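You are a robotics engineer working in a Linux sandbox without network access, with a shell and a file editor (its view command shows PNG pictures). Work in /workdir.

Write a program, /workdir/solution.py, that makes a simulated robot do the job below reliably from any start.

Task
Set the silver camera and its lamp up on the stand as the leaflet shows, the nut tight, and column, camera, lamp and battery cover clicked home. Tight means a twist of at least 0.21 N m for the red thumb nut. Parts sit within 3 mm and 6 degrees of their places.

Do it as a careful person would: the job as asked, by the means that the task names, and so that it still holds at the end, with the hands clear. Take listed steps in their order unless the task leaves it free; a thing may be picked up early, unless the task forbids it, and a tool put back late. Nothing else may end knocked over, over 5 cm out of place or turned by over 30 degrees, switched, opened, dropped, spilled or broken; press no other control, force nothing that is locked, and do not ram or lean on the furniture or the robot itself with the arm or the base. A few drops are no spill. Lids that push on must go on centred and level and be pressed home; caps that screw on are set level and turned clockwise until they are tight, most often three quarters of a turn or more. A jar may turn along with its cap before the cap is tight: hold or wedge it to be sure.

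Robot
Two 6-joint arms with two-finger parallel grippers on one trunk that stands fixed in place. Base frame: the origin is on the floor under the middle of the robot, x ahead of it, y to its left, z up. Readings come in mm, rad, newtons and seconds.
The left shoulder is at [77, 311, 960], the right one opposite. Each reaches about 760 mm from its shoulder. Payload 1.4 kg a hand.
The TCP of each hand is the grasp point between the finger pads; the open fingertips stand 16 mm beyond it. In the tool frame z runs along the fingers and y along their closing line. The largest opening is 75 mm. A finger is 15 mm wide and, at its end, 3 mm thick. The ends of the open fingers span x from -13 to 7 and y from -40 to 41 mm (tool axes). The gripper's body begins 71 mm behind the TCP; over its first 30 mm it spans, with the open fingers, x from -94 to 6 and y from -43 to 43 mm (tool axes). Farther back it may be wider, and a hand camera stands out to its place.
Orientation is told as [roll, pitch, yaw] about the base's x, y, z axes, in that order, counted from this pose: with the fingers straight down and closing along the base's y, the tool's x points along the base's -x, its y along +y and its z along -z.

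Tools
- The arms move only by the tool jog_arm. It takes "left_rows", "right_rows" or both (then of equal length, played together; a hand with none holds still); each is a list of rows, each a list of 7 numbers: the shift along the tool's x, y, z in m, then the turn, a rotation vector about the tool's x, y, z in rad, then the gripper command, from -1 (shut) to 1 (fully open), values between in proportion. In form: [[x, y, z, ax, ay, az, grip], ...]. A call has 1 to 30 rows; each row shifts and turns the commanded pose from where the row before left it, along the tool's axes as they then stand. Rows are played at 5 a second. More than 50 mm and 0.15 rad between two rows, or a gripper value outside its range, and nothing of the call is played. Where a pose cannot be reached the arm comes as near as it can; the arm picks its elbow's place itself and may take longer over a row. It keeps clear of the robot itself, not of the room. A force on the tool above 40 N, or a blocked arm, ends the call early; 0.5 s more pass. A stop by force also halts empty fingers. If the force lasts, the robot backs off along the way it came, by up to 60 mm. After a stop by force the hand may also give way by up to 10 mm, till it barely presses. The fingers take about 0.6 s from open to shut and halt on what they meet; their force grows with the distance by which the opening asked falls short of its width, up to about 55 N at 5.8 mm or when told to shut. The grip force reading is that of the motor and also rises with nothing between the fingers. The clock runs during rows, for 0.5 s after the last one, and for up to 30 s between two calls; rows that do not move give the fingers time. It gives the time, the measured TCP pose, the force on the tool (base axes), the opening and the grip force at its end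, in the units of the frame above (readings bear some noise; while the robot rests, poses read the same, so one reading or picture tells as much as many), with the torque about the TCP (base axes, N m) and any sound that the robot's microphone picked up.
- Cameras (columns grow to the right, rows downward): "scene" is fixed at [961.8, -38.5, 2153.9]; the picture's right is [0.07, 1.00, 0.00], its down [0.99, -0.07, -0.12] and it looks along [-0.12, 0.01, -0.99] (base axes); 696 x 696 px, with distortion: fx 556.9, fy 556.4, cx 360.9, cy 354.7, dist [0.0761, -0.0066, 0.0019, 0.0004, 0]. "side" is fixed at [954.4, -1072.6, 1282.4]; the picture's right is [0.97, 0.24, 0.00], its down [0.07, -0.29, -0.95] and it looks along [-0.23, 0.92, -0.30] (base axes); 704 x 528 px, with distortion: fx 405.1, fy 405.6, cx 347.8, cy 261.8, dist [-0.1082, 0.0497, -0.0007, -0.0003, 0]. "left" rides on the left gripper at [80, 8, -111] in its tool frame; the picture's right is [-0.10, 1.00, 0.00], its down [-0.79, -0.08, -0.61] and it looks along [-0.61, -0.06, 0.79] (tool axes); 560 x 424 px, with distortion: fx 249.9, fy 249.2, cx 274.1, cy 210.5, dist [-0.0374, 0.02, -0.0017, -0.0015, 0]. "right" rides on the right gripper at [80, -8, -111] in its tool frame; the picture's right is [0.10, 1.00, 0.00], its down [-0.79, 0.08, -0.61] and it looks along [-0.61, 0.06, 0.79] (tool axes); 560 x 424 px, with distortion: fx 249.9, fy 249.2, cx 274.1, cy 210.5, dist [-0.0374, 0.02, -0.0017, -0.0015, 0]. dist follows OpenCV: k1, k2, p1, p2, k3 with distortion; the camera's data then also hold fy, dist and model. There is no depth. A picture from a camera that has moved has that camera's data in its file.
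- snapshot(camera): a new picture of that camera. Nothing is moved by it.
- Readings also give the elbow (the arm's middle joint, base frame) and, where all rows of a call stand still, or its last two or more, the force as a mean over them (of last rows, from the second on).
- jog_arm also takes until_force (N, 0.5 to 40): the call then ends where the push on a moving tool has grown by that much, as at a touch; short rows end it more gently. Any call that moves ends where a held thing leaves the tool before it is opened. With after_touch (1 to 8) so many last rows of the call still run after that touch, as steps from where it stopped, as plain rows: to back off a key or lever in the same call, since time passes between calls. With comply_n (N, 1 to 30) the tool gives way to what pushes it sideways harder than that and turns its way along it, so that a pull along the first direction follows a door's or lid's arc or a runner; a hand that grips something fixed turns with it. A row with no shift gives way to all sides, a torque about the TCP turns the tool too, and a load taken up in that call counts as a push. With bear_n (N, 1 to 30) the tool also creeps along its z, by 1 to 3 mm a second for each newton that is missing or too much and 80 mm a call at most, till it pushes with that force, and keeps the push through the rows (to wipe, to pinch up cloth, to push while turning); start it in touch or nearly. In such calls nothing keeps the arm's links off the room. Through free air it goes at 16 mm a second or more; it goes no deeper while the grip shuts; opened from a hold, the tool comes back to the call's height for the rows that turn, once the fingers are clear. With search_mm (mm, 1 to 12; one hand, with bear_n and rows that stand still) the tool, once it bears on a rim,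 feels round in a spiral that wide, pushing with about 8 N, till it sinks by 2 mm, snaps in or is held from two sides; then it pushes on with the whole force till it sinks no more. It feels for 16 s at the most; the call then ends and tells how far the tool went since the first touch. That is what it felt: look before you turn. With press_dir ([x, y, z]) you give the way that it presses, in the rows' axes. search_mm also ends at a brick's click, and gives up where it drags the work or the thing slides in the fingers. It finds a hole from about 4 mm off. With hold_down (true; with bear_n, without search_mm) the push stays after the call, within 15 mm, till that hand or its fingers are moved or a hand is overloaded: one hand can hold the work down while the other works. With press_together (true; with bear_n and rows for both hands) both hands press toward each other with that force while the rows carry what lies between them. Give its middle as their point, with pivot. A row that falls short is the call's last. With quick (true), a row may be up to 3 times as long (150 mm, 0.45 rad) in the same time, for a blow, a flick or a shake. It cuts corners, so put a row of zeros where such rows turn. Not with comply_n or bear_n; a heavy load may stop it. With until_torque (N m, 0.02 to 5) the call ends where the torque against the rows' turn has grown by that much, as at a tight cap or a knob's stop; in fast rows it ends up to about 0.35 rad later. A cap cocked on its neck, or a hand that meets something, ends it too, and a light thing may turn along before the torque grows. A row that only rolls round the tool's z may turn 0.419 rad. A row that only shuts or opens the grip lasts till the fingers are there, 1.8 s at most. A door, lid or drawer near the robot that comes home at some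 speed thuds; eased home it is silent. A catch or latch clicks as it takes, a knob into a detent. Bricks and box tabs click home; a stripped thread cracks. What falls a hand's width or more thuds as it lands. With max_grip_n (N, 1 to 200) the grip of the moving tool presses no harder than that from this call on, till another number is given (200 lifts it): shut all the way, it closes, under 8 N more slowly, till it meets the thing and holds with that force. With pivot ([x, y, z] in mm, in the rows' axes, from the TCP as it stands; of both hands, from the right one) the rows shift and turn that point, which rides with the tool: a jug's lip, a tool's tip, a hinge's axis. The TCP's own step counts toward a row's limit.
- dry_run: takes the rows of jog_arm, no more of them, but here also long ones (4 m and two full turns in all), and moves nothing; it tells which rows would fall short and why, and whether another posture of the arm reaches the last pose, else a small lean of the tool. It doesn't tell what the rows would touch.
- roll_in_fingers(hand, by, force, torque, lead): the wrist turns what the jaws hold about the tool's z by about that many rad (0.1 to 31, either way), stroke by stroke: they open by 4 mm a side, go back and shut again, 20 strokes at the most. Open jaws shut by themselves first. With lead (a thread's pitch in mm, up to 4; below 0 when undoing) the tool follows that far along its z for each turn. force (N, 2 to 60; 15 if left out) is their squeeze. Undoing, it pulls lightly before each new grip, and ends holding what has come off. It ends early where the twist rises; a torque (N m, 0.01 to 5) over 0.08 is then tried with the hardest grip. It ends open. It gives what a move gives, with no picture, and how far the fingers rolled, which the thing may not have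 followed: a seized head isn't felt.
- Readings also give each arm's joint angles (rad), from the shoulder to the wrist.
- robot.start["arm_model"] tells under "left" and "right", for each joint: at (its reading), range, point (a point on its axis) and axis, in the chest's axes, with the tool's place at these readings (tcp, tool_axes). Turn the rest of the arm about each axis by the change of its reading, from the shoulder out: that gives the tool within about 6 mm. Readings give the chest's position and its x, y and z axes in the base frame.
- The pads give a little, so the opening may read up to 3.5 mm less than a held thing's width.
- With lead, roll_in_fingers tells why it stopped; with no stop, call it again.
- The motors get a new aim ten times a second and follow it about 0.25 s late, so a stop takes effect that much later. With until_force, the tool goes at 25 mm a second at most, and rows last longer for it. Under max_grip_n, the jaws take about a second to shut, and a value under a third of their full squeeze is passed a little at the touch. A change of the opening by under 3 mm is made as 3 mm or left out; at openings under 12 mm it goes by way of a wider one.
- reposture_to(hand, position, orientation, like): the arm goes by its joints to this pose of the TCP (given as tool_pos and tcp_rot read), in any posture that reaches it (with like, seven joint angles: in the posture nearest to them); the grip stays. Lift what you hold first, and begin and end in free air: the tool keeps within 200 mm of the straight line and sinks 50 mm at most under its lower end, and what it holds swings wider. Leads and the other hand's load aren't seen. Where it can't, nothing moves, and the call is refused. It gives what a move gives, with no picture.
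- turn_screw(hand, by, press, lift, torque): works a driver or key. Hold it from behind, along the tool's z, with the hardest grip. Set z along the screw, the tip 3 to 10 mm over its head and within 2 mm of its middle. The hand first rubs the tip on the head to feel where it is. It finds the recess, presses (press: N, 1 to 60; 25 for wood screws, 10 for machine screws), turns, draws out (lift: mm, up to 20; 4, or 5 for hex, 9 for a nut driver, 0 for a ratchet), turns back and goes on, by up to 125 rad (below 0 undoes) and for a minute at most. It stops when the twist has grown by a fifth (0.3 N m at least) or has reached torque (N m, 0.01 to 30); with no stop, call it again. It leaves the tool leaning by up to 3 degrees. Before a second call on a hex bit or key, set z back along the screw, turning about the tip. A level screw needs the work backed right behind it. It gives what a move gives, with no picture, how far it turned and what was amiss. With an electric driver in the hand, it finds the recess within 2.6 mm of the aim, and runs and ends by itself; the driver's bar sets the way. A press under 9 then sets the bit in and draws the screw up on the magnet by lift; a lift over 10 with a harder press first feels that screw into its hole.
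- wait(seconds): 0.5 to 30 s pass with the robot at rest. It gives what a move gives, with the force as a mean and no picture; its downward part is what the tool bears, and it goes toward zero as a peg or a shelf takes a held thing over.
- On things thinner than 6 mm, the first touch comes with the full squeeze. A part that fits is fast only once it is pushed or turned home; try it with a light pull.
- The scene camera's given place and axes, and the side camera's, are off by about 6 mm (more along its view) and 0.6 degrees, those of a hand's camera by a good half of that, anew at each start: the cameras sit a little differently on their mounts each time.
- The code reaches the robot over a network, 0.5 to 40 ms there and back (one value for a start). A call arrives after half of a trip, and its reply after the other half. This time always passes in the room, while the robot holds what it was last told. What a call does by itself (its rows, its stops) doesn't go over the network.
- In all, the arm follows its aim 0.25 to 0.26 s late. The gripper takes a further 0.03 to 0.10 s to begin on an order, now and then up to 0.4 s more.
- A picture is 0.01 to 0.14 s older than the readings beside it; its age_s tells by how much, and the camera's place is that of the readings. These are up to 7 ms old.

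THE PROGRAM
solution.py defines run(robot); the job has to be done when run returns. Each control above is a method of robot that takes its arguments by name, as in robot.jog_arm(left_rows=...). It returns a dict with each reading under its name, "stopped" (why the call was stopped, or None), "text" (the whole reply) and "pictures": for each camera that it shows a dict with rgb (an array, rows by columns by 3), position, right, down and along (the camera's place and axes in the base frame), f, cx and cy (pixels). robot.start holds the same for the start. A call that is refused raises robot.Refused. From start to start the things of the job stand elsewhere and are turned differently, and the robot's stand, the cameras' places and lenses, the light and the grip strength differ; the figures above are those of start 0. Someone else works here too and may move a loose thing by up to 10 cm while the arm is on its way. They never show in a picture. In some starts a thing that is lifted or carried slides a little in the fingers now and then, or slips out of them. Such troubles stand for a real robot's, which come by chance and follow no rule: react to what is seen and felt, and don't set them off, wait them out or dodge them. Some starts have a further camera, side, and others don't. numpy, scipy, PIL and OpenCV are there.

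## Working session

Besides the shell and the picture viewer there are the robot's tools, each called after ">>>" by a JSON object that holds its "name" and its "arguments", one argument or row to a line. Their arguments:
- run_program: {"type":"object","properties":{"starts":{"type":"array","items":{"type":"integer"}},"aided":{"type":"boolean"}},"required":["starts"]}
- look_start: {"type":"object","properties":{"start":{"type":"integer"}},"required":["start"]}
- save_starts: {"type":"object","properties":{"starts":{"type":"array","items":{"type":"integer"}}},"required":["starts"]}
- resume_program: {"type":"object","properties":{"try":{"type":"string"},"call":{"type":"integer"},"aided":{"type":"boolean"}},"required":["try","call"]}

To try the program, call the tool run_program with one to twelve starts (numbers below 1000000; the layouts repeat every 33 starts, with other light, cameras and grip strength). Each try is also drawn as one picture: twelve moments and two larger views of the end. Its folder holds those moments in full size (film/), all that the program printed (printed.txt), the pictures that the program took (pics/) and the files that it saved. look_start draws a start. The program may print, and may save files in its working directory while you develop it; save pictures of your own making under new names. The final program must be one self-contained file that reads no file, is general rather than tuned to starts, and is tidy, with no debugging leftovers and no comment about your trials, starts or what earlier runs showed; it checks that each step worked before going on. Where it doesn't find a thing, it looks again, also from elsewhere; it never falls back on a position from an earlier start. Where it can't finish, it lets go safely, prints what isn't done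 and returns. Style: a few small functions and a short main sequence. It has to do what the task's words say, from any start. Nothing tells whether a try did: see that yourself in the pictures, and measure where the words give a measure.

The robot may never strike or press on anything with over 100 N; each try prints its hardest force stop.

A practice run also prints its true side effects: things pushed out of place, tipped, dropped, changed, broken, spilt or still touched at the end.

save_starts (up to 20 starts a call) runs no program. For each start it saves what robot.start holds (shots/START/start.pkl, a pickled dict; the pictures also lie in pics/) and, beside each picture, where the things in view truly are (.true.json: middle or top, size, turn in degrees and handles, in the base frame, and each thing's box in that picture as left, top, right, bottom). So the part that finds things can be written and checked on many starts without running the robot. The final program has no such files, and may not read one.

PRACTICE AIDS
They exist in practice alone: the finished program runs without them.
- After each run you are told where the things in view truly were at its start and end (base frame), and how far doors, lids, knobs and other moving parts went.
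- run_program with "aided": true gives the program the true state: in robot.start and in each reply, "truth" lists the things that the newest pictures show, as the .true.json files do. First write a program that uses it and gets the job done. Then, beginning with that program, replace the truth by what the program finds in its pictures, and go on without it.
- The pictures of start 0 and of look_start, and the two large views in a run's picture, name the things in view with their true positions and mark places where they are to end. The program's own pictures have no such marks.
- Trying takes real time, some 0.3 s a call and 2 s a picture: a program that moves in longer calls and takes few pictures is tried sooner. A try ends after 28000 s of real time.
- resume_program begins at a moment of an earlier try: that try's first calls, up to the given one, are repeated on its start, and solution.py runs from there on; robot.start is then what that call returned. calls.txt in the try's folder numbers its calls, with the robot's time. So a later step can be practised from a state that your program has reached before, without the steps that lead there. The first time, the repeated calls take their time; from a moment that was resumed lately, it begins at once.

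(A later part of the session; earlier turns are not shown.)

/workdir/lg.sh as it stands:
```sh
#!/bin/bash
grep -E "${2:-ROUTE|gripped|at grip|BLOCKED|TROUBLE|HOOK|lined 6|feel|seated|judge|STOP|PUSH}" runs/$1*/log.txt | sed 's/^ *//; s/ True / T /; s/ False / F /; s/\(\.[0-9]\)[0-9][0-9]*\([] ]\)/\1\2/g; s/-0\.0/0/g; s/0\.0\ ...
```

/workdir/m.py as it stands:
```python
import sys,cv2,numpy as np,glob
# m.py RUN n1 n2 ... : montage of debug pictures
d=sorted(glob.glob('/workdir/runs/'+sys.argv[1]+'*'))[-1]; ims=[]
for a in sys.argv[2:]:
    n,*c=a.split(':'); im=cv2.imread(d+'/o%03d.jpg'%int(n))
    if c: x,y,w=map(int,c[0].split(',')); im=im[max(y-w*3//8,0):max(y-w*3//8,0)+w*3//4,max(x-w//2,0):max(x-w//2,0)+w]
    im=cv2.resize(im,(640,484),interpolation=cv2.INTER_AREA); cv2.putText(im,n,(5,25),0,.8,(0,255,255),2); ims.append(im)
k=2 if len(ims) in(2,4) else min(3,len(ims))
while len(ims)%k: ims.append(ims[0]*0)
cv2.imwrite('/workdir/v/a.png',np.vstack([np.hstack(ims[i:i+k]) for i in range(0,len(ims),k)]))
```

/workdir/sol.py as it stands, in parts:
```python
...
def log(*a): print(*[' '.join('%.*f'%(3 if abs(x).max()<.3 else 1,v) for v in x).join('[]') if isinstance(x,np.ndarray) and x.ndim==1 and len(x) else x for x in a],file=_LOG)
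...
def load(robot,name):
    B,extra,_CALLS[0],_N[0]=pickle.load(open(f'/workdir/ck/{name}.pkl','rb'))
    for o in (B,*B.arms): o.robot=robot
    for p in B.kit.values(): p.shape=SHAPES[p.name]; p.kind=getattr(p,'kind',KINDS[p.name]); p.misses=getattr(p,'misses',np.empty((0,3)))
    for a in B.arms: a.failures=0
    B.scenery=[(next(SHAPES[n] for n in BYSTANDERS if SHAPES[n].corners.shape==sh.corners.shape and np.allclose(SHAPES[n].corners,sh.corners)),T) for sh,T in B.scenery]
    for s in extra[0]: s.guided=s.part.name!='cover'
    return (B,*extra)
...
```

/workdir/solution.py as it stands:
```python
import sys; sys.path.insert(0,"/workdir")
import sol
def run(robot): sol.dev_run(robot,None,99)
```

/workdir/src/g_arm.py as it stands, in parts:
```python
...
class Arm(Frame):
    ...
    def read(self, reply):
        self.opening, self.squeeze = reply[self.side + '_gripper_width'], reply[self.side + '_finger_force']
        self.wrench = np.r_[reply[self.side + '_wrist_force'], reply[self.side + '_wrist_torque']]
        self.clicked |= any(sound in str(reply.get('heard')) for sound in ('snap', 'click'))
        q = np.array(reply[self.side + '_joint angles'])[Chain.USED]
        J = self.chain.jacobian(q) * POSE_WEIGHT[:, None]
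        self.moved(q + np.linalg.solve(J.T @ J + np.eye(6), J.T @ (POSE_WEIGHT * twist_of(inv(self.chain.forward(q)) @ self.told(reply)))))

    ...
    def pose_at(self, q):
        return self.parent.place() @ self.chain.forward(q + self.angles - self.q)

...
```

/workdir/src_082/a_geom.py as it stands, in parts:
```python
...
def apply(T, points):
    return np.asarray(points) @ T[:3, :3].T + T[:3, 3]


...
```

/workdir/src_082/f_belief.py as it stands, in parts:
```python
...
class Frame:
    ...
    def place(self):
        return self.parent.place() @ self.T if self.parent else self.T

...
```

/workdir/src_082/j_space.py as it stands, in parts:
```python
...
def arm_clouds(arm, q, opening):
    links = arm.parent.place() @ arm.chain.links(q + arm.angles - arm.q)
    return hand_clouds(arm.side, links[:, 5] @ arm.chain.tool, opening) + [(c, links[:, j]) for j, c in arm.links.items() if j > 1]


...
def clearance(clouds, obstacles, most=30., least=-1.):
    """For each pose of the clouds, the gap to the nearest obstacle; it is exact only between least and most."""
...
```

```bash
cd /workdir && for s in 161 162 163 165 166 167; do echo == $s; N=25 ./lg.sh 088_start$s 'TROUBLE|STOP|BLOCKED|PUSH|ASKEW' | grep -v "held thing left"; done
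```

```text
== 161
TROUBLE the cover does not go in call 871
TROUBLE the cover does not go in call 998
TROUBLE the cover does not go in call 1128
TROUBLE the cover does not go in call 1230
ASKEW cover 1 right 26.0 -24 [16.0 0 7.3]
TROUBLE the cover cannot be brought to its place as it lay call 1261
BLOCKED [-9.3 3.0 -4.8 0.3 -1.8 0.3] [-2.9 0.3 -0.8]
== 162
TROUBLE the column does not go in call 144
TROUBLE the battery is not seen where it was call 713
STOP None ["right hand out of reach, approached as far as the arm can: row 27 (row 27: the arm would meet the robot's body; short by 10 mm a
STOP None ["right hand out of reach, approached as far as the arm can: row 1 (row 1: the arm would meet the robot's body; short by 24.0 mm a
STOP None ["right hand out of reach, approached as far as the arm can: row 1 (row 1: the arm would meet the robot's body; short by 31.0 mm a
STOP None ["right hand out of reach, approached as far as the arm can: row 1 (row 1: the arm would meet the robot's body; short by 30 mm and
STOP None ["right hand out of reach, approached as far as the arm can: row 1 (row 1: the arm would meet the robot's body; short by 31.0 mm a
STOP None ["right hand out of reach, approached as far as the arm can: row 1 (row 1: the arm would meet the robot's body; short by 31.0 mm a
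STOP None ["right hand out of reach, approached as far as the arm can: row 1 (row 1: the arm would meet the robot's body; short by 31.0 mm a
STOP None ["right hand out of reach, approached as far as the arm can: row 1 (row 1: the arm would meet the robot's body; short by 41.0 mm a
STOP None ["right hand out of reach, approached as far as the arm can: row 1 (row 1: the arm would meet the robot's body; short by 39.0 mm a
STOP None ["right hand out of reach, approached as far as the arm can: row 1 (row 1: the arm would meet the robot's body; short by 38.0 mm a
STOP None ["right hand out of reach, approached as far as the arm can: row 1 (row 1: the arm would meet the robot's body; short by 25.0 mm a
STOP None ["right hand out of reach, approached as far as the arm can: row 1 (row 1: the arm would meet the robot's body; short by 39.0 mm a
STOP None ["right hand out of reach, approached as far as the arm can: row 1 (row 1: the arm would meet the robot's body; short by 43.0 mm a
STOP None ["right hand out of reach, approached as far as the arm can: row 1 (row 1: the arm would meet the robot's body; short by 34.0 mm a
STOP None ["right hand out of reach, approached as far as the arm can: row 1 (row 1: the arm would meet the robot's body; short by 37.0 mm a
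STOP None ["right hand out of reach, approached as far as the arm can: row 1 (row 1: the arm would meet the robot's body; short by 38.0 mm a
BLOCKED [-7.8 1.3 -45.4 -1.2 0.8 -0.2] [-1.3 -6.1 -0.5]
STOP None ["right hand out of reach, approached as far as the arm can: row 1 (row 1: the arm would meet the robot's body; short by 18.0 mm a
STOP None ["right hand out of reach, approached as far as the arm can: row 1 (row 1: the arm would meet the robot's body; short by 22.0 mm a
STOP None ["right hand out of reach, approached as far as the arm can: row 1 (row 1: the arm would meet the robot's body; short by 31.0 mm a
STOP None ["right hand out of reach, approached as far as the arm can: row 1 (row 1: the arm would meet the robot's body; short by 32.0 mm a
STOP None ["right hand out of reach, approached as far as the arm can: row 1 (row 1: the arm would meet the robot's body; short by 31.0 mm a
STOP None ["right hand out of reach, approached as far as the arm can: row 1 (row 1: the arm would meet the robot's body; short by 30 mm and
== 163
== 165
== 166
TROUBLE the cover is not seen where it was call 679
== 167
STOP None ["left hand out of reach, approached as far as the arm can: row 12 (row 12: the arm would meet the robot's body; short by 4.0 mm a
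TROUBLE the fingers do not get round the nut call 646
BLOCKED [4.4 -2.2 -21.2 0.5 0.3 -0.4] [1.4 3.3 0.2]
```

```bash
cd /workdir && awk '/==== STEP 9/,/==== STEP 10/' runs/088_start166/log.txt | grep -vE "fit (lamp|bracket|nut|cover|column|foot|battery)|group|settled" | cut -c1-150 | tail -50; awk '/==== STEP 10/,0' runs/088_start166/log.txt | grep -E "fit diffuser" | cut -c1-150
```

```text
  lined 72.01631527022234 [3.7 -2.0 69.2 -0.9 -1.1 0.0] [1.2 1.0 1.1]
  lined 72.01631527022234 [-0.1 0.8 71.5 -0.2 -0.2 0.3] [1.2 1.0 1.1]
   fit diffuser True q 0.57 n 69 s 1.5 [-0.2 2.3 0.6 0.7 0.1 -0.5]
   fit holder False q 0.15 n 35 s 0.4 [0.082 -0.047 0.117 -0.012 -0.036 0.003]
   fit filter True q 0.54 n 16 s 0.1 [-0.014 -0.001 0.021 0.004 0.007 -0.016]
  pic o134 call 896
   fit diffuser True q 0.57 n 230 s 1.7 [-0.1 -1.2 0.0 -0.2 0.1 0.1]
  pic o135 call 897
  lined 60.7 [0.4 -0.3 60.7 0.5 -0.5 0.1] [0.6 0.5 0.6]
  lower [-0.8 0.2 58.2 0.2 0.2 -0.2] [-2.9 -2.0 1.0]
  lower [-2.0 1.2 58.1 0.3 0.2 0.2] [-0.3 0.7 1.8]
  feel 0 [-2.4 2.0 58.8 0.3 0.3 0.2] [-3.4 -4.1 2.2]
  feel 1 [-3.3 2.2 58.5 0.2 0.6 -0.3] [3.6 4.2 6.2]
  feel 2 [-2.9 1.1 58.3 0.1 0.5 -0.3] [4.2 4.0 5.6]
   SLID diffuser 4 0.43 -> 0.61 [-0.2 0.4 0.7 -0.4 0.2 -2.5]
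   fit diffuser True q 0.61 n 76 s 2.2 [-0.2 0.4 0.7 -0.4 0.2 -2.5]
   fit holder False q 0.13 n 31 s 0.3 [0.084 -0.056 0.111 -0.013 -0.031 0.002]
  pic o136 call 907
   fit diffuser True q 0.49 n 226 s 2.3 [-0.7 -1.6 -1.8 -0.1 0.5 0.1]
  pic o137 call 908
  feel 3 [-1.1 1.2 57.1 0.4 0.3 -0.3] [3.8 3.7 5.5]
  feel 4 [-2.7 2.6 58.3 0.8 0.8 0.0] [0.8 2.2 6.2]
  feel 5 [-0.8 -0.2 56.4 -0.2 0.1 0.2] [-2.0 -0.4 1.7]
   SLID diffuser 4 0.39 -> 0.61 [-0.4 2.1 0.8 0.0 0.4 -3.1]
   fit diffuser True q 0.61 n 76 s 2.6 [-0.4 2.1 0.8 0.0 0.4 -3.1]
   fit holder False q 0.12 n 30 s 0.1 [-0.022 0.015 -0.028 -0.001 0.008 0.002]
   fit filter False q 0.36 n 7 s 0.2 [-0.009 0.025 0.012 -0.018 -0.001 -0.029]
  pic o138 call 916
   fit diffuser True q 0.36 n 230 s 0.8 [1.4 0.2 -0.4 0.1 -0.8 -0.0]
  pic o139 call 917
  lined 60.7 [-0.5 0.1 60.3 -0.4 -1.8 -0.2] [0.8 0.6 0.7]
  lower [1.2 0.0 55.6 0.2 -0.4 0.3] [4.1 4.2 2.5]
  lower [0.1 0.4 53.3 0.2 0.1 -0.0] [2.6 3.4 2.2]
  lower [0.1 0.3 51.6 0.1 0.1 0.1] [0.6 1.6 0.7]
  lower [0.6 0.4 50.5 0.0 0.1 0.1] [3.0 4.3 1.7]
  lower [1.5 1.0 45.0 0.0 0.1 -0.1] [4.7 3.4 1.6]
  slide [1.5 1.0 45.0 0.0 0.1 -0.1] [4.7 3.4 1.6]
  slide [0.9 0.2 34.6 0.1 0.0 -0.0] [1.2 0.7 2.0]
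  slide [0.7 0.2 26.3 0.1 0.2 -0.1] [0.0 -0.8 3.2]
  slide [0.0 0.0 9.2 -0.3 -0.2 -0.0] [1.3 0.5 3.0]
  slide [-0.2 -0.0 0.4 -0.0 -0.0 -0.1] [3.2 2.9 5.7]
   fit diffuser True q 0.42 n 40 s 1.4 [-0.0 -0.7 -0.2 0.9 0.0 1.2]
   fit filter False q 0.26 n 40 s 0.3 [-0.032 0.031 0.038 -0.016 0.003 -0.036]
  pic o140 call 942
   fit diffuser True q 0.49 n 108 s 0.9 [-0.2 0.1 -0.6 -0.0 -0.8 0.4]
   fit filter True q 0.47 n 53 s 0.3 [0.040 0.008 -0.051 0.010 0.000 0.027]
  pic o141 call 943
  seated diffuser [True, True] [-0.2 -0.7 -0.5 0.9 -0.7 1.6]
CHECKPOINT 088_166_10 call 943
==== STEP 10 call 943 10:45:53 MB 624
   fit diffuser True q 0.54 n 131 s 1.6 [0.4 -1.9 -1.8 -0.3 0.1 0.0]
   fit diffuser True q 0.34 n 103 s 0.5 [-0.054 -0.053 0.012 0.038 -0.083 0.043]
   fit diffuser True q 0.35 n 107 s 0.3 [-0.039 -0.058 0.027 0.007 -0.051 0.030]
   fit diffuser True q 0.37 n 122 s 0.4 [0.071 -0.030 -0.046 -0.023 0.049 -0.002]
   fit diffuser False q 0.09 n 20 s 0.0 [-0.005 -0.002 -0.008 0.003 -0.003 0.005]
   fit diffuser False q 0.10 n 41 s 0.1 [0.002 -0.010 -0.020 0.001 0.002 -0.015]
   fit diffuser False q 0.14 n 37 s 0.2 [0.016 -0.034 -0.015 0.010 0.007 -0.041]
   fit diffuser False q 0.15 n 39 s 0.3 [0.021 -0.047 -0.068 0.019 0.011 -0.066]
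```

```bash
cd /workdir && awk '/==== STEP 7/,/TROUBLE/' runs/088_start161/log.txt | grep -E "ROUTE|gripped|lined|lower|feel|slide|press|SLID|fit cover|TROUBLE|pic" | cut -c1-130 | head -60
```

```text
ROUTE cover 3.10 left 58.0 [0.0 0.0 12.8] [0.0 -0.1 -1.0] right 26.0 [-16.0 0.0 9.3] [0.9 -0.0 -0.4]
  pic o104 call 736
  pic o105 call 738
   gripped cover 57.0 52.2 [-0.2 0.1 0.3]
   fit cover True q 0.82 n 109 s 1.2 [-0.0 -0.4 -0.3 -3.4 0.3 0.5]
  pic o106 call 745
   fit cover True q 0.78 n 108 s 0.8 [0.0 -0.1 -0.7 1.1 -0.0 -0.1]
  pic o107 call 749
   fit cover True q 0.80 n 36 s 1.0 [-0.6 1.0 -0.1 0.2 0.2 -0.3]
  pic o108 call 753
   fit cover True q 0.83 n 32 s 0.6 [-0.4 -0.1 0.1 0.1 0.1 -0.0]
  pic o109 call 755
   gripped cover 25.5 55.9 [-0.5 1.8 -0.1]
   fit cover True q 0.63 n 25 s 0.2 [0.219 0.044 0.188 -0.074 -0.232 0.109]
  pic o110 call 764
   fit cover True q 0.77 n 77 s 1.1 [-0.3 0.5 1.1 0.2 0.4 0.4]
  pic o111 call 770
   fit cover True q 0.62 n 72 s 1.3 [-0.4 0.3 -0.4 0.5 0.3 0.2]
  pic o112 call 773
   fit cover True q 0.68 n 77 s 0.7 [-0.139 -0.020 0.180 -0.026 -0.108 -0.157]
  pic o113 call 774
  lined 28 [0.9 0.9 28.5 0.3 -0.5 0.3] [0.7 0.5 0.8]
  lined 19.73587882619279 [0.6 0.9 18.5 -0.2 -0.4 0.1] [0.8 0.6 0.9]
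   fit cover True q 0.49 n 50 s 2.0 [-0.3 0.1 -2.3 0.2 1.9 -0.0]
  pic o114 call 782
   fit cover True q 0.66 n 75 s 0.7 [-0.134 -0.170 0.148 -0.036 0.072 -0.177]
  pic o115 call 783
  lined 11.0 [-0.1 -1.0 11.4 -0.1 -0.2 0.0] [0.6 0.5 0.7]
  lower [0.6 2.1 6.6 -0.1 -0.4 0.3] [3.8 -2.6 2.2]
  lower [0.1 0.8 6.4 -0.1 -0.3 0.0] [-4.9 0.9 0.7]
  lower [-1.1 0.3 6.5 -0.2 -0.5 0.1] [-8.4 1.5 1.9]
  feel 0 [-1.0 0.5 6.6 -0.1 -0.5 0.1] [-1.0 0.5 3.9]
  feel 1 [0.2 0.7 6.5 -0.1 -0.4 0.2] [-0.1 -3.3 4.8]
  feel 2 [0.4 0.5 6.6 -0.2 -0.4 0.2] [-0.1 -2.6 5.7]
   fit cover True q 0.50 n 47 s 1.0 [-0.1 0.4 0.5 0.1 -0.1 0.1]
  pic o116 call 794
   fit cover True q 0.68 n 75 s 0.4 [-0.118 -0.055 0.093 -0.026 0.036 -0.010]
  pic o117 call 795
  feel 3 [-0.8 1.8 7.1 0.4 0.1 -0.3] [-7.5 1.2 5.1]
  feel 4 [0.6 2.6 7.2 0.7 0.0 0.2] [-8.1 -0.3 5.2]
  feel 5 [-0.7 2.0 7.2 0.2 -1.1 0.2] [-1.7 -3.7 8.0]
   fit cover True q 0.59 n 63 s 0.3 [0.224 -0.049 0.011 -0.021 0.116 -0.022]
  pic o118 call 802
   fit cover True q 0.65 n 74 s 0.4 [-0.038 -0.042 0.102 -0.012 -0.155 -0.017]
  pic o119 call 803
  lined 11.0 [-0.7 -1.0 11.0 -0.2 -0.2 0.7] [0.4 0.3 0.3]
  lower [0.9 1.0 7.5 0.1 -0.2 0.2] [5.4 -2.3 0.2]
  lower [0.3 0.4 7.4 -0.2 -0.3 0.1] [5.0 -1.6 1.3]
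  lower [1.4 1.3 8.7 -0.4 -1.7 0.2] [2.5 -1.9 3.7]
  feel 0 [-0.1 0.9 7.2 -0.5 0.5 -0.3] [2.0 -0.1 2.0]
  feel 1 [-0.2 1.0 7.3 0.2 0.5 -0.3] [-6.4 0.1 4.7]
  feel 2 [-0.3 0.7 7.5 0.4 -0.2 -0.1] [-8.0 0.8 5.2]
   fit cover True q 0.51 n 47 s 0.4 [-0.0 0.1 -0.4 0.1 0.1 0.0]
  pic o120 call 816
   fit cover True q 0.65 n 74 s 0.2 [-0.081 0.006 0.050 -0.034 0.024 0.009]
  pic o121 call 817
  feel 3 [-1.1 0.9 6.7 0.4 0.1 -0.1] [-8.0 0.9 4.8]
  feel 4 [-1.1 0.8 6.7 0.4 -0.1 -0.0] [-1.6 -3.2 7.7]
  feel 5 [-0.8 0.6 6.8 0.3 -0.2 -0.1] [-0.8 -4.4 7.3]
   fit cover True q 0.67 n 148 s 1.5 [1.1 -0.3 -0.7 -0.2 -0.7 -0.1]
```

```bash
cd /workdir && awk '/==== STEP 10/,0' runs/088_start166/log.txt | grep -E "fit diffuser|pic o" | awk '/fit diffuser/{q=$3" "$5; next} {printf "%s:%s  ", $2, q; q=""}'; echo; rm -f v/a.png; python - <<'E'
import cv2,numpy as np,glob
d='runs/088_start166/'
fs=sorted(glob.glob(d+'o*.jpg'))
ims=[]
for f in [d+'o138.jpg',d+'o139.jpg',d+'o140.jpg',d+'o141.jpg',fs[-2],fs[-1]]:
    im=cv2.imread(f); im=cv2.resize(im,(660,500),interpolation=cv2.INTER_AREA); cv2.putText(im,f[-8:-4],(5,25),0,.8,(0,255,255),2); ims.append(im)
cv2.imwrite('v/a.png',np.vstack([np.hstack(ims[:3]),np.hstack(ims[3:])]))
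E
```

```text
o142:  o143:  o144:  o145:True 0.54  o146:True 0.34  o147:True 0.35  o148:True 0.37  o149:False 0.09  o150:False 0.10  o151:False 0.14  o152:False 0.15  o153:  o154:  o155:  o156:  o157:  o158:  o159:  
```

View /workdir/v/a.png

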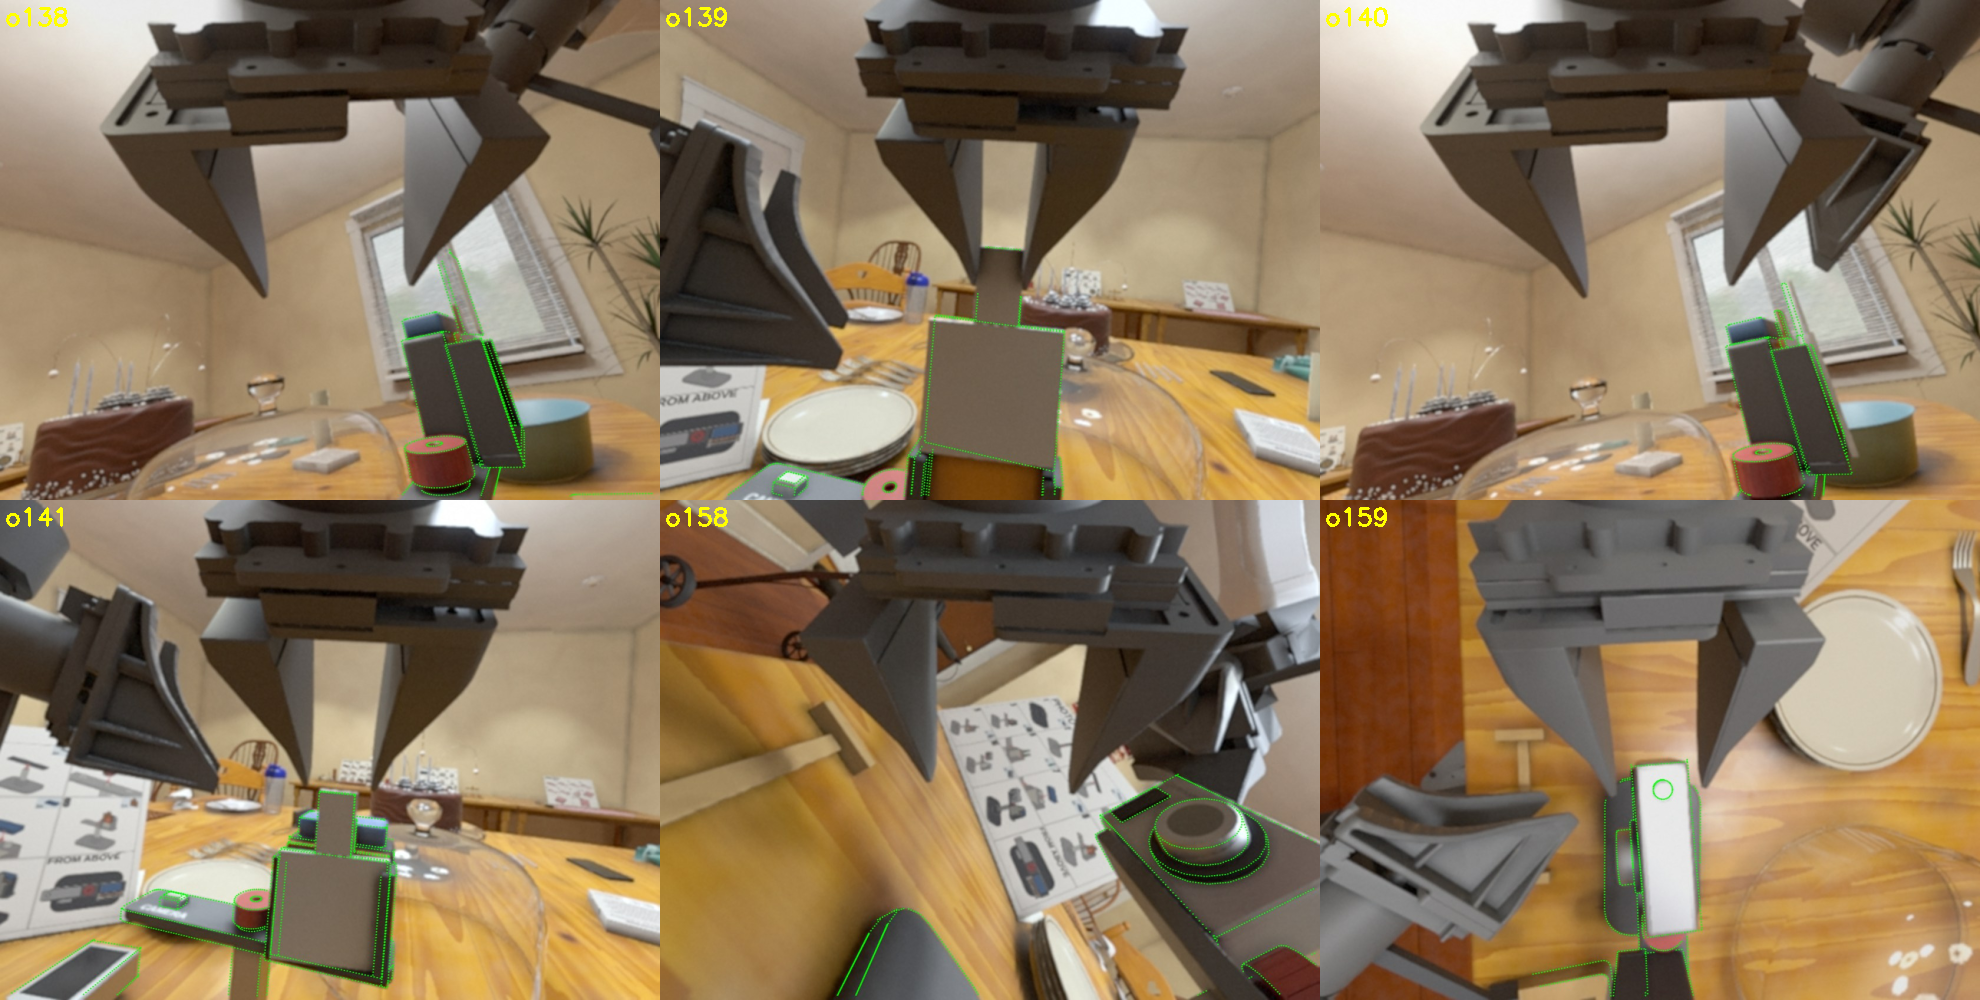

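```bash
cd /workdir && grep -E "ROUTE cover|TROUBLE" runs/088_start162/log.txt | cut -c1-170; cat > t35.py <<'E'
import sol,glob,re
from sol import *
sol.log=lambda *a:None
for run in ['088_start162','086_start150','066_start118']:
    L=open('runs/%s/log.txt'%run).read().split('\n'); n=run.split('start')[1]
    B=load(None,'%s_%s_0'%(run[:3],n))[0]; seen=[]
    for i,l in enumerate(L):
        if 'settled' in l and ' q ' in l and 'would meet' in L[i-1]:
            q=np.array(re.findall(r'\[([^\]]*)\]',l)[1].split(),float)/100; arm=B.right if 'right hand' in L[i-1] else B.left
            if any(abs(q-s).max()<.12 for s in seen): continue
            seen.append(q); cl=arm_clouds(arm,q[None],30)
            links=arm.parent.place()@arm.chain.links(q[None]+arm.angles-arm.q)
            cl=cl[:2]+cl[-2:]+[(arm.links[1],links[:,1])]
            print(run,arm.side,q.round(2),'tcp',arm.pose_at(q)[:3,3].round())
            for name,(c,T) in zip(['palm','cam','fore','wrist','upper'],cl):
                g=[clearance([(c,T)],[f],99)[0] for f in FURNITURE[1:]]
                if min(g)<60 and name!='upper': print('     ',name,np.round(g),apply(T[0],c.points)[[0,-1]].round().tolist())
            print('      own upper arm',[round(clearance([x],[(arm.links[1],links[0,1])],199)[0]) for x in cl[:2]+cl[3:4]])
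E
python t35.py; rm -f v/a.png; python m.py 088_start161 116 117 120 121
```

```text
TROUBLE the column does not go in call 144
TROUBLE the battery is not seen where it was call 713
ROUTE cover 1.50 right 58.0 [0.0 4.0 12.8] [0.0 0.6 -0.8]
TROUBLE the fingers do not get round the cover call 844
ROUTE cover 2.53 right 58.0 [0.0 4.0 12.8] [0.0 0.6 -0.8]
TROUBLE the fingers do not get round the cover call 914
ROUTE cover 3.53 right 58.0 [0.0 4.0 12.8] [0.0 0.6 -0.8]
TROUBLE the fingers do not get round the cover call 984
ROUTE cover 4.55 right 58.0 [0.0 4.0 12.8] [0.0 0.6 -0.8]
TROUBLE the fingers do not get round the cover call 1054
ROUTE cover 5.55 right 58.0 [0.0 4.0 12.8] [0.0 0.6 -0.8]
TROUBLE the fingers do not get round the cover call 1124
ROUTE cover 2.76 right 26.0 [0.0 0.0 11.3] [-0.5 0.0 -0.9] left 58.0 [0.0 0.0 12.8] [0.0 1.0 0.1]
088_start162 right [1.2  1.05 0.88 0.96 2.15 1.14] tcp [315. 171. 832.]
      cam [ 9. 74.] [[171.0, 168.0, 880.0], [244.0, 171.0, 948.0]]
      fore [92. 17.] [[153.0, -81.0, 1094.0], [247.0, 151.0, 1065.0]]
      own upper arm [185, 199, 152]
086_start150 right [ 1.14  0.28  2.41  0.34  2.11 -1.7 ] tcp [304. -97. 828.]
      palm [10. 57.] [[196.0, -14.0, 864.0], [259.0, -129.0, 888.0]]
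      fore [49. 23.] [[113.0, -215.0, 1215.0], [184.0, -68.0, 1022.0]]
      wrist [10. 66.] [[184.0, -68.0, 1022.0], [214.0, -5.0, 955.0]]
      own upper arm [135, 183, 109]
066_start118 left [ 0.61  0.03  2.66 -0.14  1.99  0.46] tcp [337. 166. 813.]
      cam [28. 93.] [[190.0, 172.0, 848.0], [256.0, 158.0, 921.0]]
      fore [56. 82.] [[97.0, 269.0, 1224.0], [228.0, 179.0, 1029.0]]
      wrist [56. 99.] [[228.0, 179.0, 1029.0], [303.0, 126.0, 1002.0]]
      own upper arm [93, 103, 65]
```

View /workdir/v/a.png

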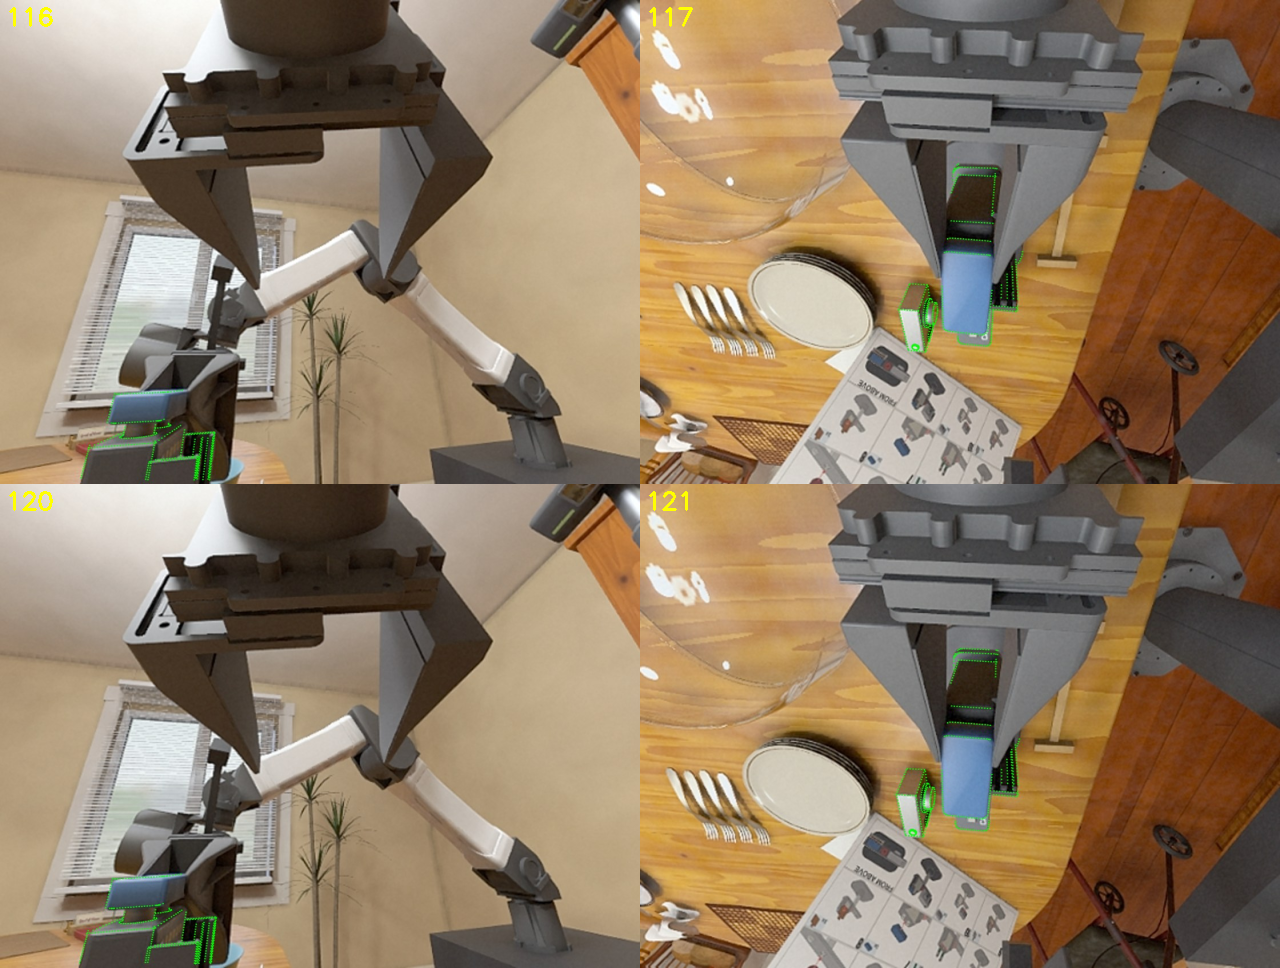

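```bash
cd /workdir && sed -n 1,32p src/c_vision.py; grep -n "class View" -A32 src/h_find.py; grep -n "^def locate" -A48 src/c_vision.py; cat runs/088_start166/pics/$(ls runs/088_start166/pics | grep 'right.json' | sort -n | tail -1) | head -c 500; ls runs/088_start166/pics | grep png | sort -n | head -4; ls runs/088_start166/pics | grep -E '(left|right).png' | wc -l; grep "watch" runs/088_start166/log.txt | tail -3;  awk '/==== STEP 7/,/==== STEP 8/' runs/088_start161/log.txt | grep -E "watch|ROUTE|TROUBLE"
```

```text
# ---------------------------------------------------------------- pictures and edge fitting

GAMMA, PIXEL_NOISE = 2, .9
ANY = (-9, 9)
# Ranges of log(red / green), of log(blue / green) and of a third of log(brightness / the table's brightness).
TONES = dict(grey=[(-.14, .22), (-.28, .15), ANY], dark=[(-.14, .32), (-.42, .15), (-9, -.17)], any=[ANY] * 3,
             blue=[(-2, -.1), (.17, 2), ANY], teal=[(-.6, -.15), (-.05, .24), ANY], red=[(.65, 3), (-.4, .3), ANY],
             green=[(-2, .08), (-2, -.25), ANY], wood=[(.1, .55), (-1.1, -.15), ANY], amber=[(.42, 1), (-3, -.75), ANY])


class Picture:
    """A picture with the lens distortion taken out, and the edge evidence in it."""

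    def __init__(self, data):
        self.K = np.array([[data['f'], 0, data['cx']], [0, data.get('fy', data['f']), data['cy']], [0, 0, 1]])
        self.size = np.array(data['rgb'].shape[1::-1])
        maps = cv2.initUndistortRectifyMap(self.K, np.array(data.get('dist', np.zeros(5)), float), None, self.K,
                                           tuple(map(int, self.size)), cv2.CV_32FC1)
        self.rgb = cv2.remap(data['rgb'].astype(np.float32), *maps, cv2.INTER_CUBIC,
                             borderMode=cv2.BORDER_REPLICATE).clip(0, 255)
        self.valid = (np.minimum(*maps) > 2) & (maps[0] < self.size[0] - 3) & (maps[1] < self.size[1] - 3)
        self.told = pose(data['position'], Rotation.from_matrix(np.c_[data['right'], data['down'], data['along']]).as_matrix())
        soft = cv2.GaussianBlur(self.rgb ** GAMMA, (0, 0), .7)
        self.gx, self.gy = (cv2.Scharr(soft, -1, *d) / 32 for d in ((1, 0), (0, 1)))
        around = cv2.GaussianBlur(soft.mean(2), (0, 0), 2.5) ** (1 / GAMMA) + 1
        self.level = (around * .03 + 1.5) * GAMMA * around ** (GAMMA - 1)
        self.maps = {}

    def project(self, points):
        K = self.K.astype(points.dtype)
        return points[..., :2] / np.maximum(points[..., 2:], 1) * K.diagonal()[:2] + K[:2, 2]

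3:class View:
4-    """A picture, the camera's place when it was taken, and the hands that were then in the way (room frame)."""
5-
6-    def __init__(self, picture, place, hands):
7-        self.picture, self.eye, self.T, self.hands = picture, place[:3, 3], inv(place), hands
8-
9-    def pixels(self, points):
10-        return self.picture.project(apply(self.T, points))
11-
12-    def near(self, area):
13-        """The part of an area that lies close enough to be searched."""
14-        reach = max(330, self.eye[2] - TABLE)
15-        return np.clip(np.repeat(self.eye[:2], 2) + [-reach, reach] * 2, np.repeat(area[::2], 2), np.repeat(area[1::2], 2))
16-
17-    def shows(self, points, others, border=3):
18-        seen = self.picture.inside(self.pixels(points), border)
19-        for shape, T, margin in self.hands + others:
20-            seen[seen] = ~shape.hides(apply(inv(T), self.eye), apply(inv(T), points[seen]), margin)
21-        return seen
22-
23-    def locate(self, shape, T, cov, others):
24-        return locate(self.picture, shape, self.T @ T, cov, [(s, self.T @ place, margin) for s, place, margin in self.hands + others])
25-
26-
27-def core(shape):
28-    """Points inside a shape's main solid."""
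29-    corners = shape.solids[0][1]
30-    ends = corners[np.linspace(0, len(corners) - 1, 16).astype(int)] - corners.mean(0)
31-    return corners.mean(0) + np.r_[ends * .85, ends[::2] * .45]
32-
33-
34-def carry(poses, points):
35-    return (poses[:, :3].reshape(-1, 4) @ np.c_[points, np.ones(len(points))].T.astype(poses.dtype)).reshape(-1, 3, len(points)).transpose(0, 2, 1)
196:def locate(picture, shape, prior, cov, others=()):
197-    fits = [Fit(picture, shape, T, prior, cov, others) for T in search(picture, shape, prior, cov, others)]
198-    return max(fits, key=lambda fit: fit.merit, default=None)
{"position": [384.1, -8.6, 869.4], "right": [-0.4867, 0.162, -0.8585], "down": [-0.8348, 0.2035, 0.5117], "along": [0.2575, 0.9656, 0.0361], "f": 249.9, "cx": 274.1, "cy": 210.5, "fy": 249.2, "dist": [-0.0374, 0.02, -0.0017, -0.0015, 0], "model": "radial", "age_s": 0.098}000_left.png
000_right.png
000_scene.png
000_side.png
161
  watch 228 seen 1.00 across 1.00 [-19.9 223.7 -26.4]
  watch 250 seen 1.00 across 1.00 [-34.9 227.3 -11.6]
  watch 147 seen 0.92 across 0.96 [-123.7 -131.7 -40.5]
ROUTE cover 3.10 left 58.0 [0.0 0.0 12.8] [0.0 -0.1 -1.0] right 26.0 [-16.0 0.0 9.3] [0.9 -0.0 -0.4]
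  watch 555 seen 1.00 across 0.84 [-52.3 209.2 9.9]
  watch 564 seen 0.92 across 0.90 [-168.3 122.8 -30.3]
TROUBLE the cover does not go in call 871
ROUTE cover 3.37 right 26.0 [-16.7 -0.1 9.0] [0.9 -0.0 -0.3]
  watch 552 seen 1.00 across 0.81 [-52.3 209.2 9.9]
  watch 562 seen 1.00 across 0.92 [-112.6 188.4 37.9]
TROUBLE the cover does not go in call 998
ROUTE cover 0.79 right 26.0 [0.0 0.0 7.3] [0.9 -0.0 -0.5]
  watch 534 seen 1.00 across 0.93 [-52.3 209.1 9.9]
  watch 546 seen 1.00 across 0.93 [-52.2 209.2 9.9]
TROUBLE the cover does not go in call 1128
ROUTE cover 3.48 right 26.0 [2.0 -0.1 8.9] [0.9 -0.0 -0.5]
  watch 543 seen 1.00 across 0.93 [-35.8 234.3 20.0]
  watch 540 seen 1.00 across 0.88 [-45.7 211.9 -6.3]
TROUBLE the cover does not go in call 1230
ROUTE cover 0.00
TROUBLE the cover cannot be brought to its place as it lay call 1261
ROUTE cover 1.44 right 26.0 [16.4 0.3 -3.4] [0.2 -0.0 1.0] left 58.0 [0.0 4.0 12.8] [0.0 1.0 -0.1]
  watch 126 seen 0.88 across 0.99 [43.2 -184.1 -52.6]
```

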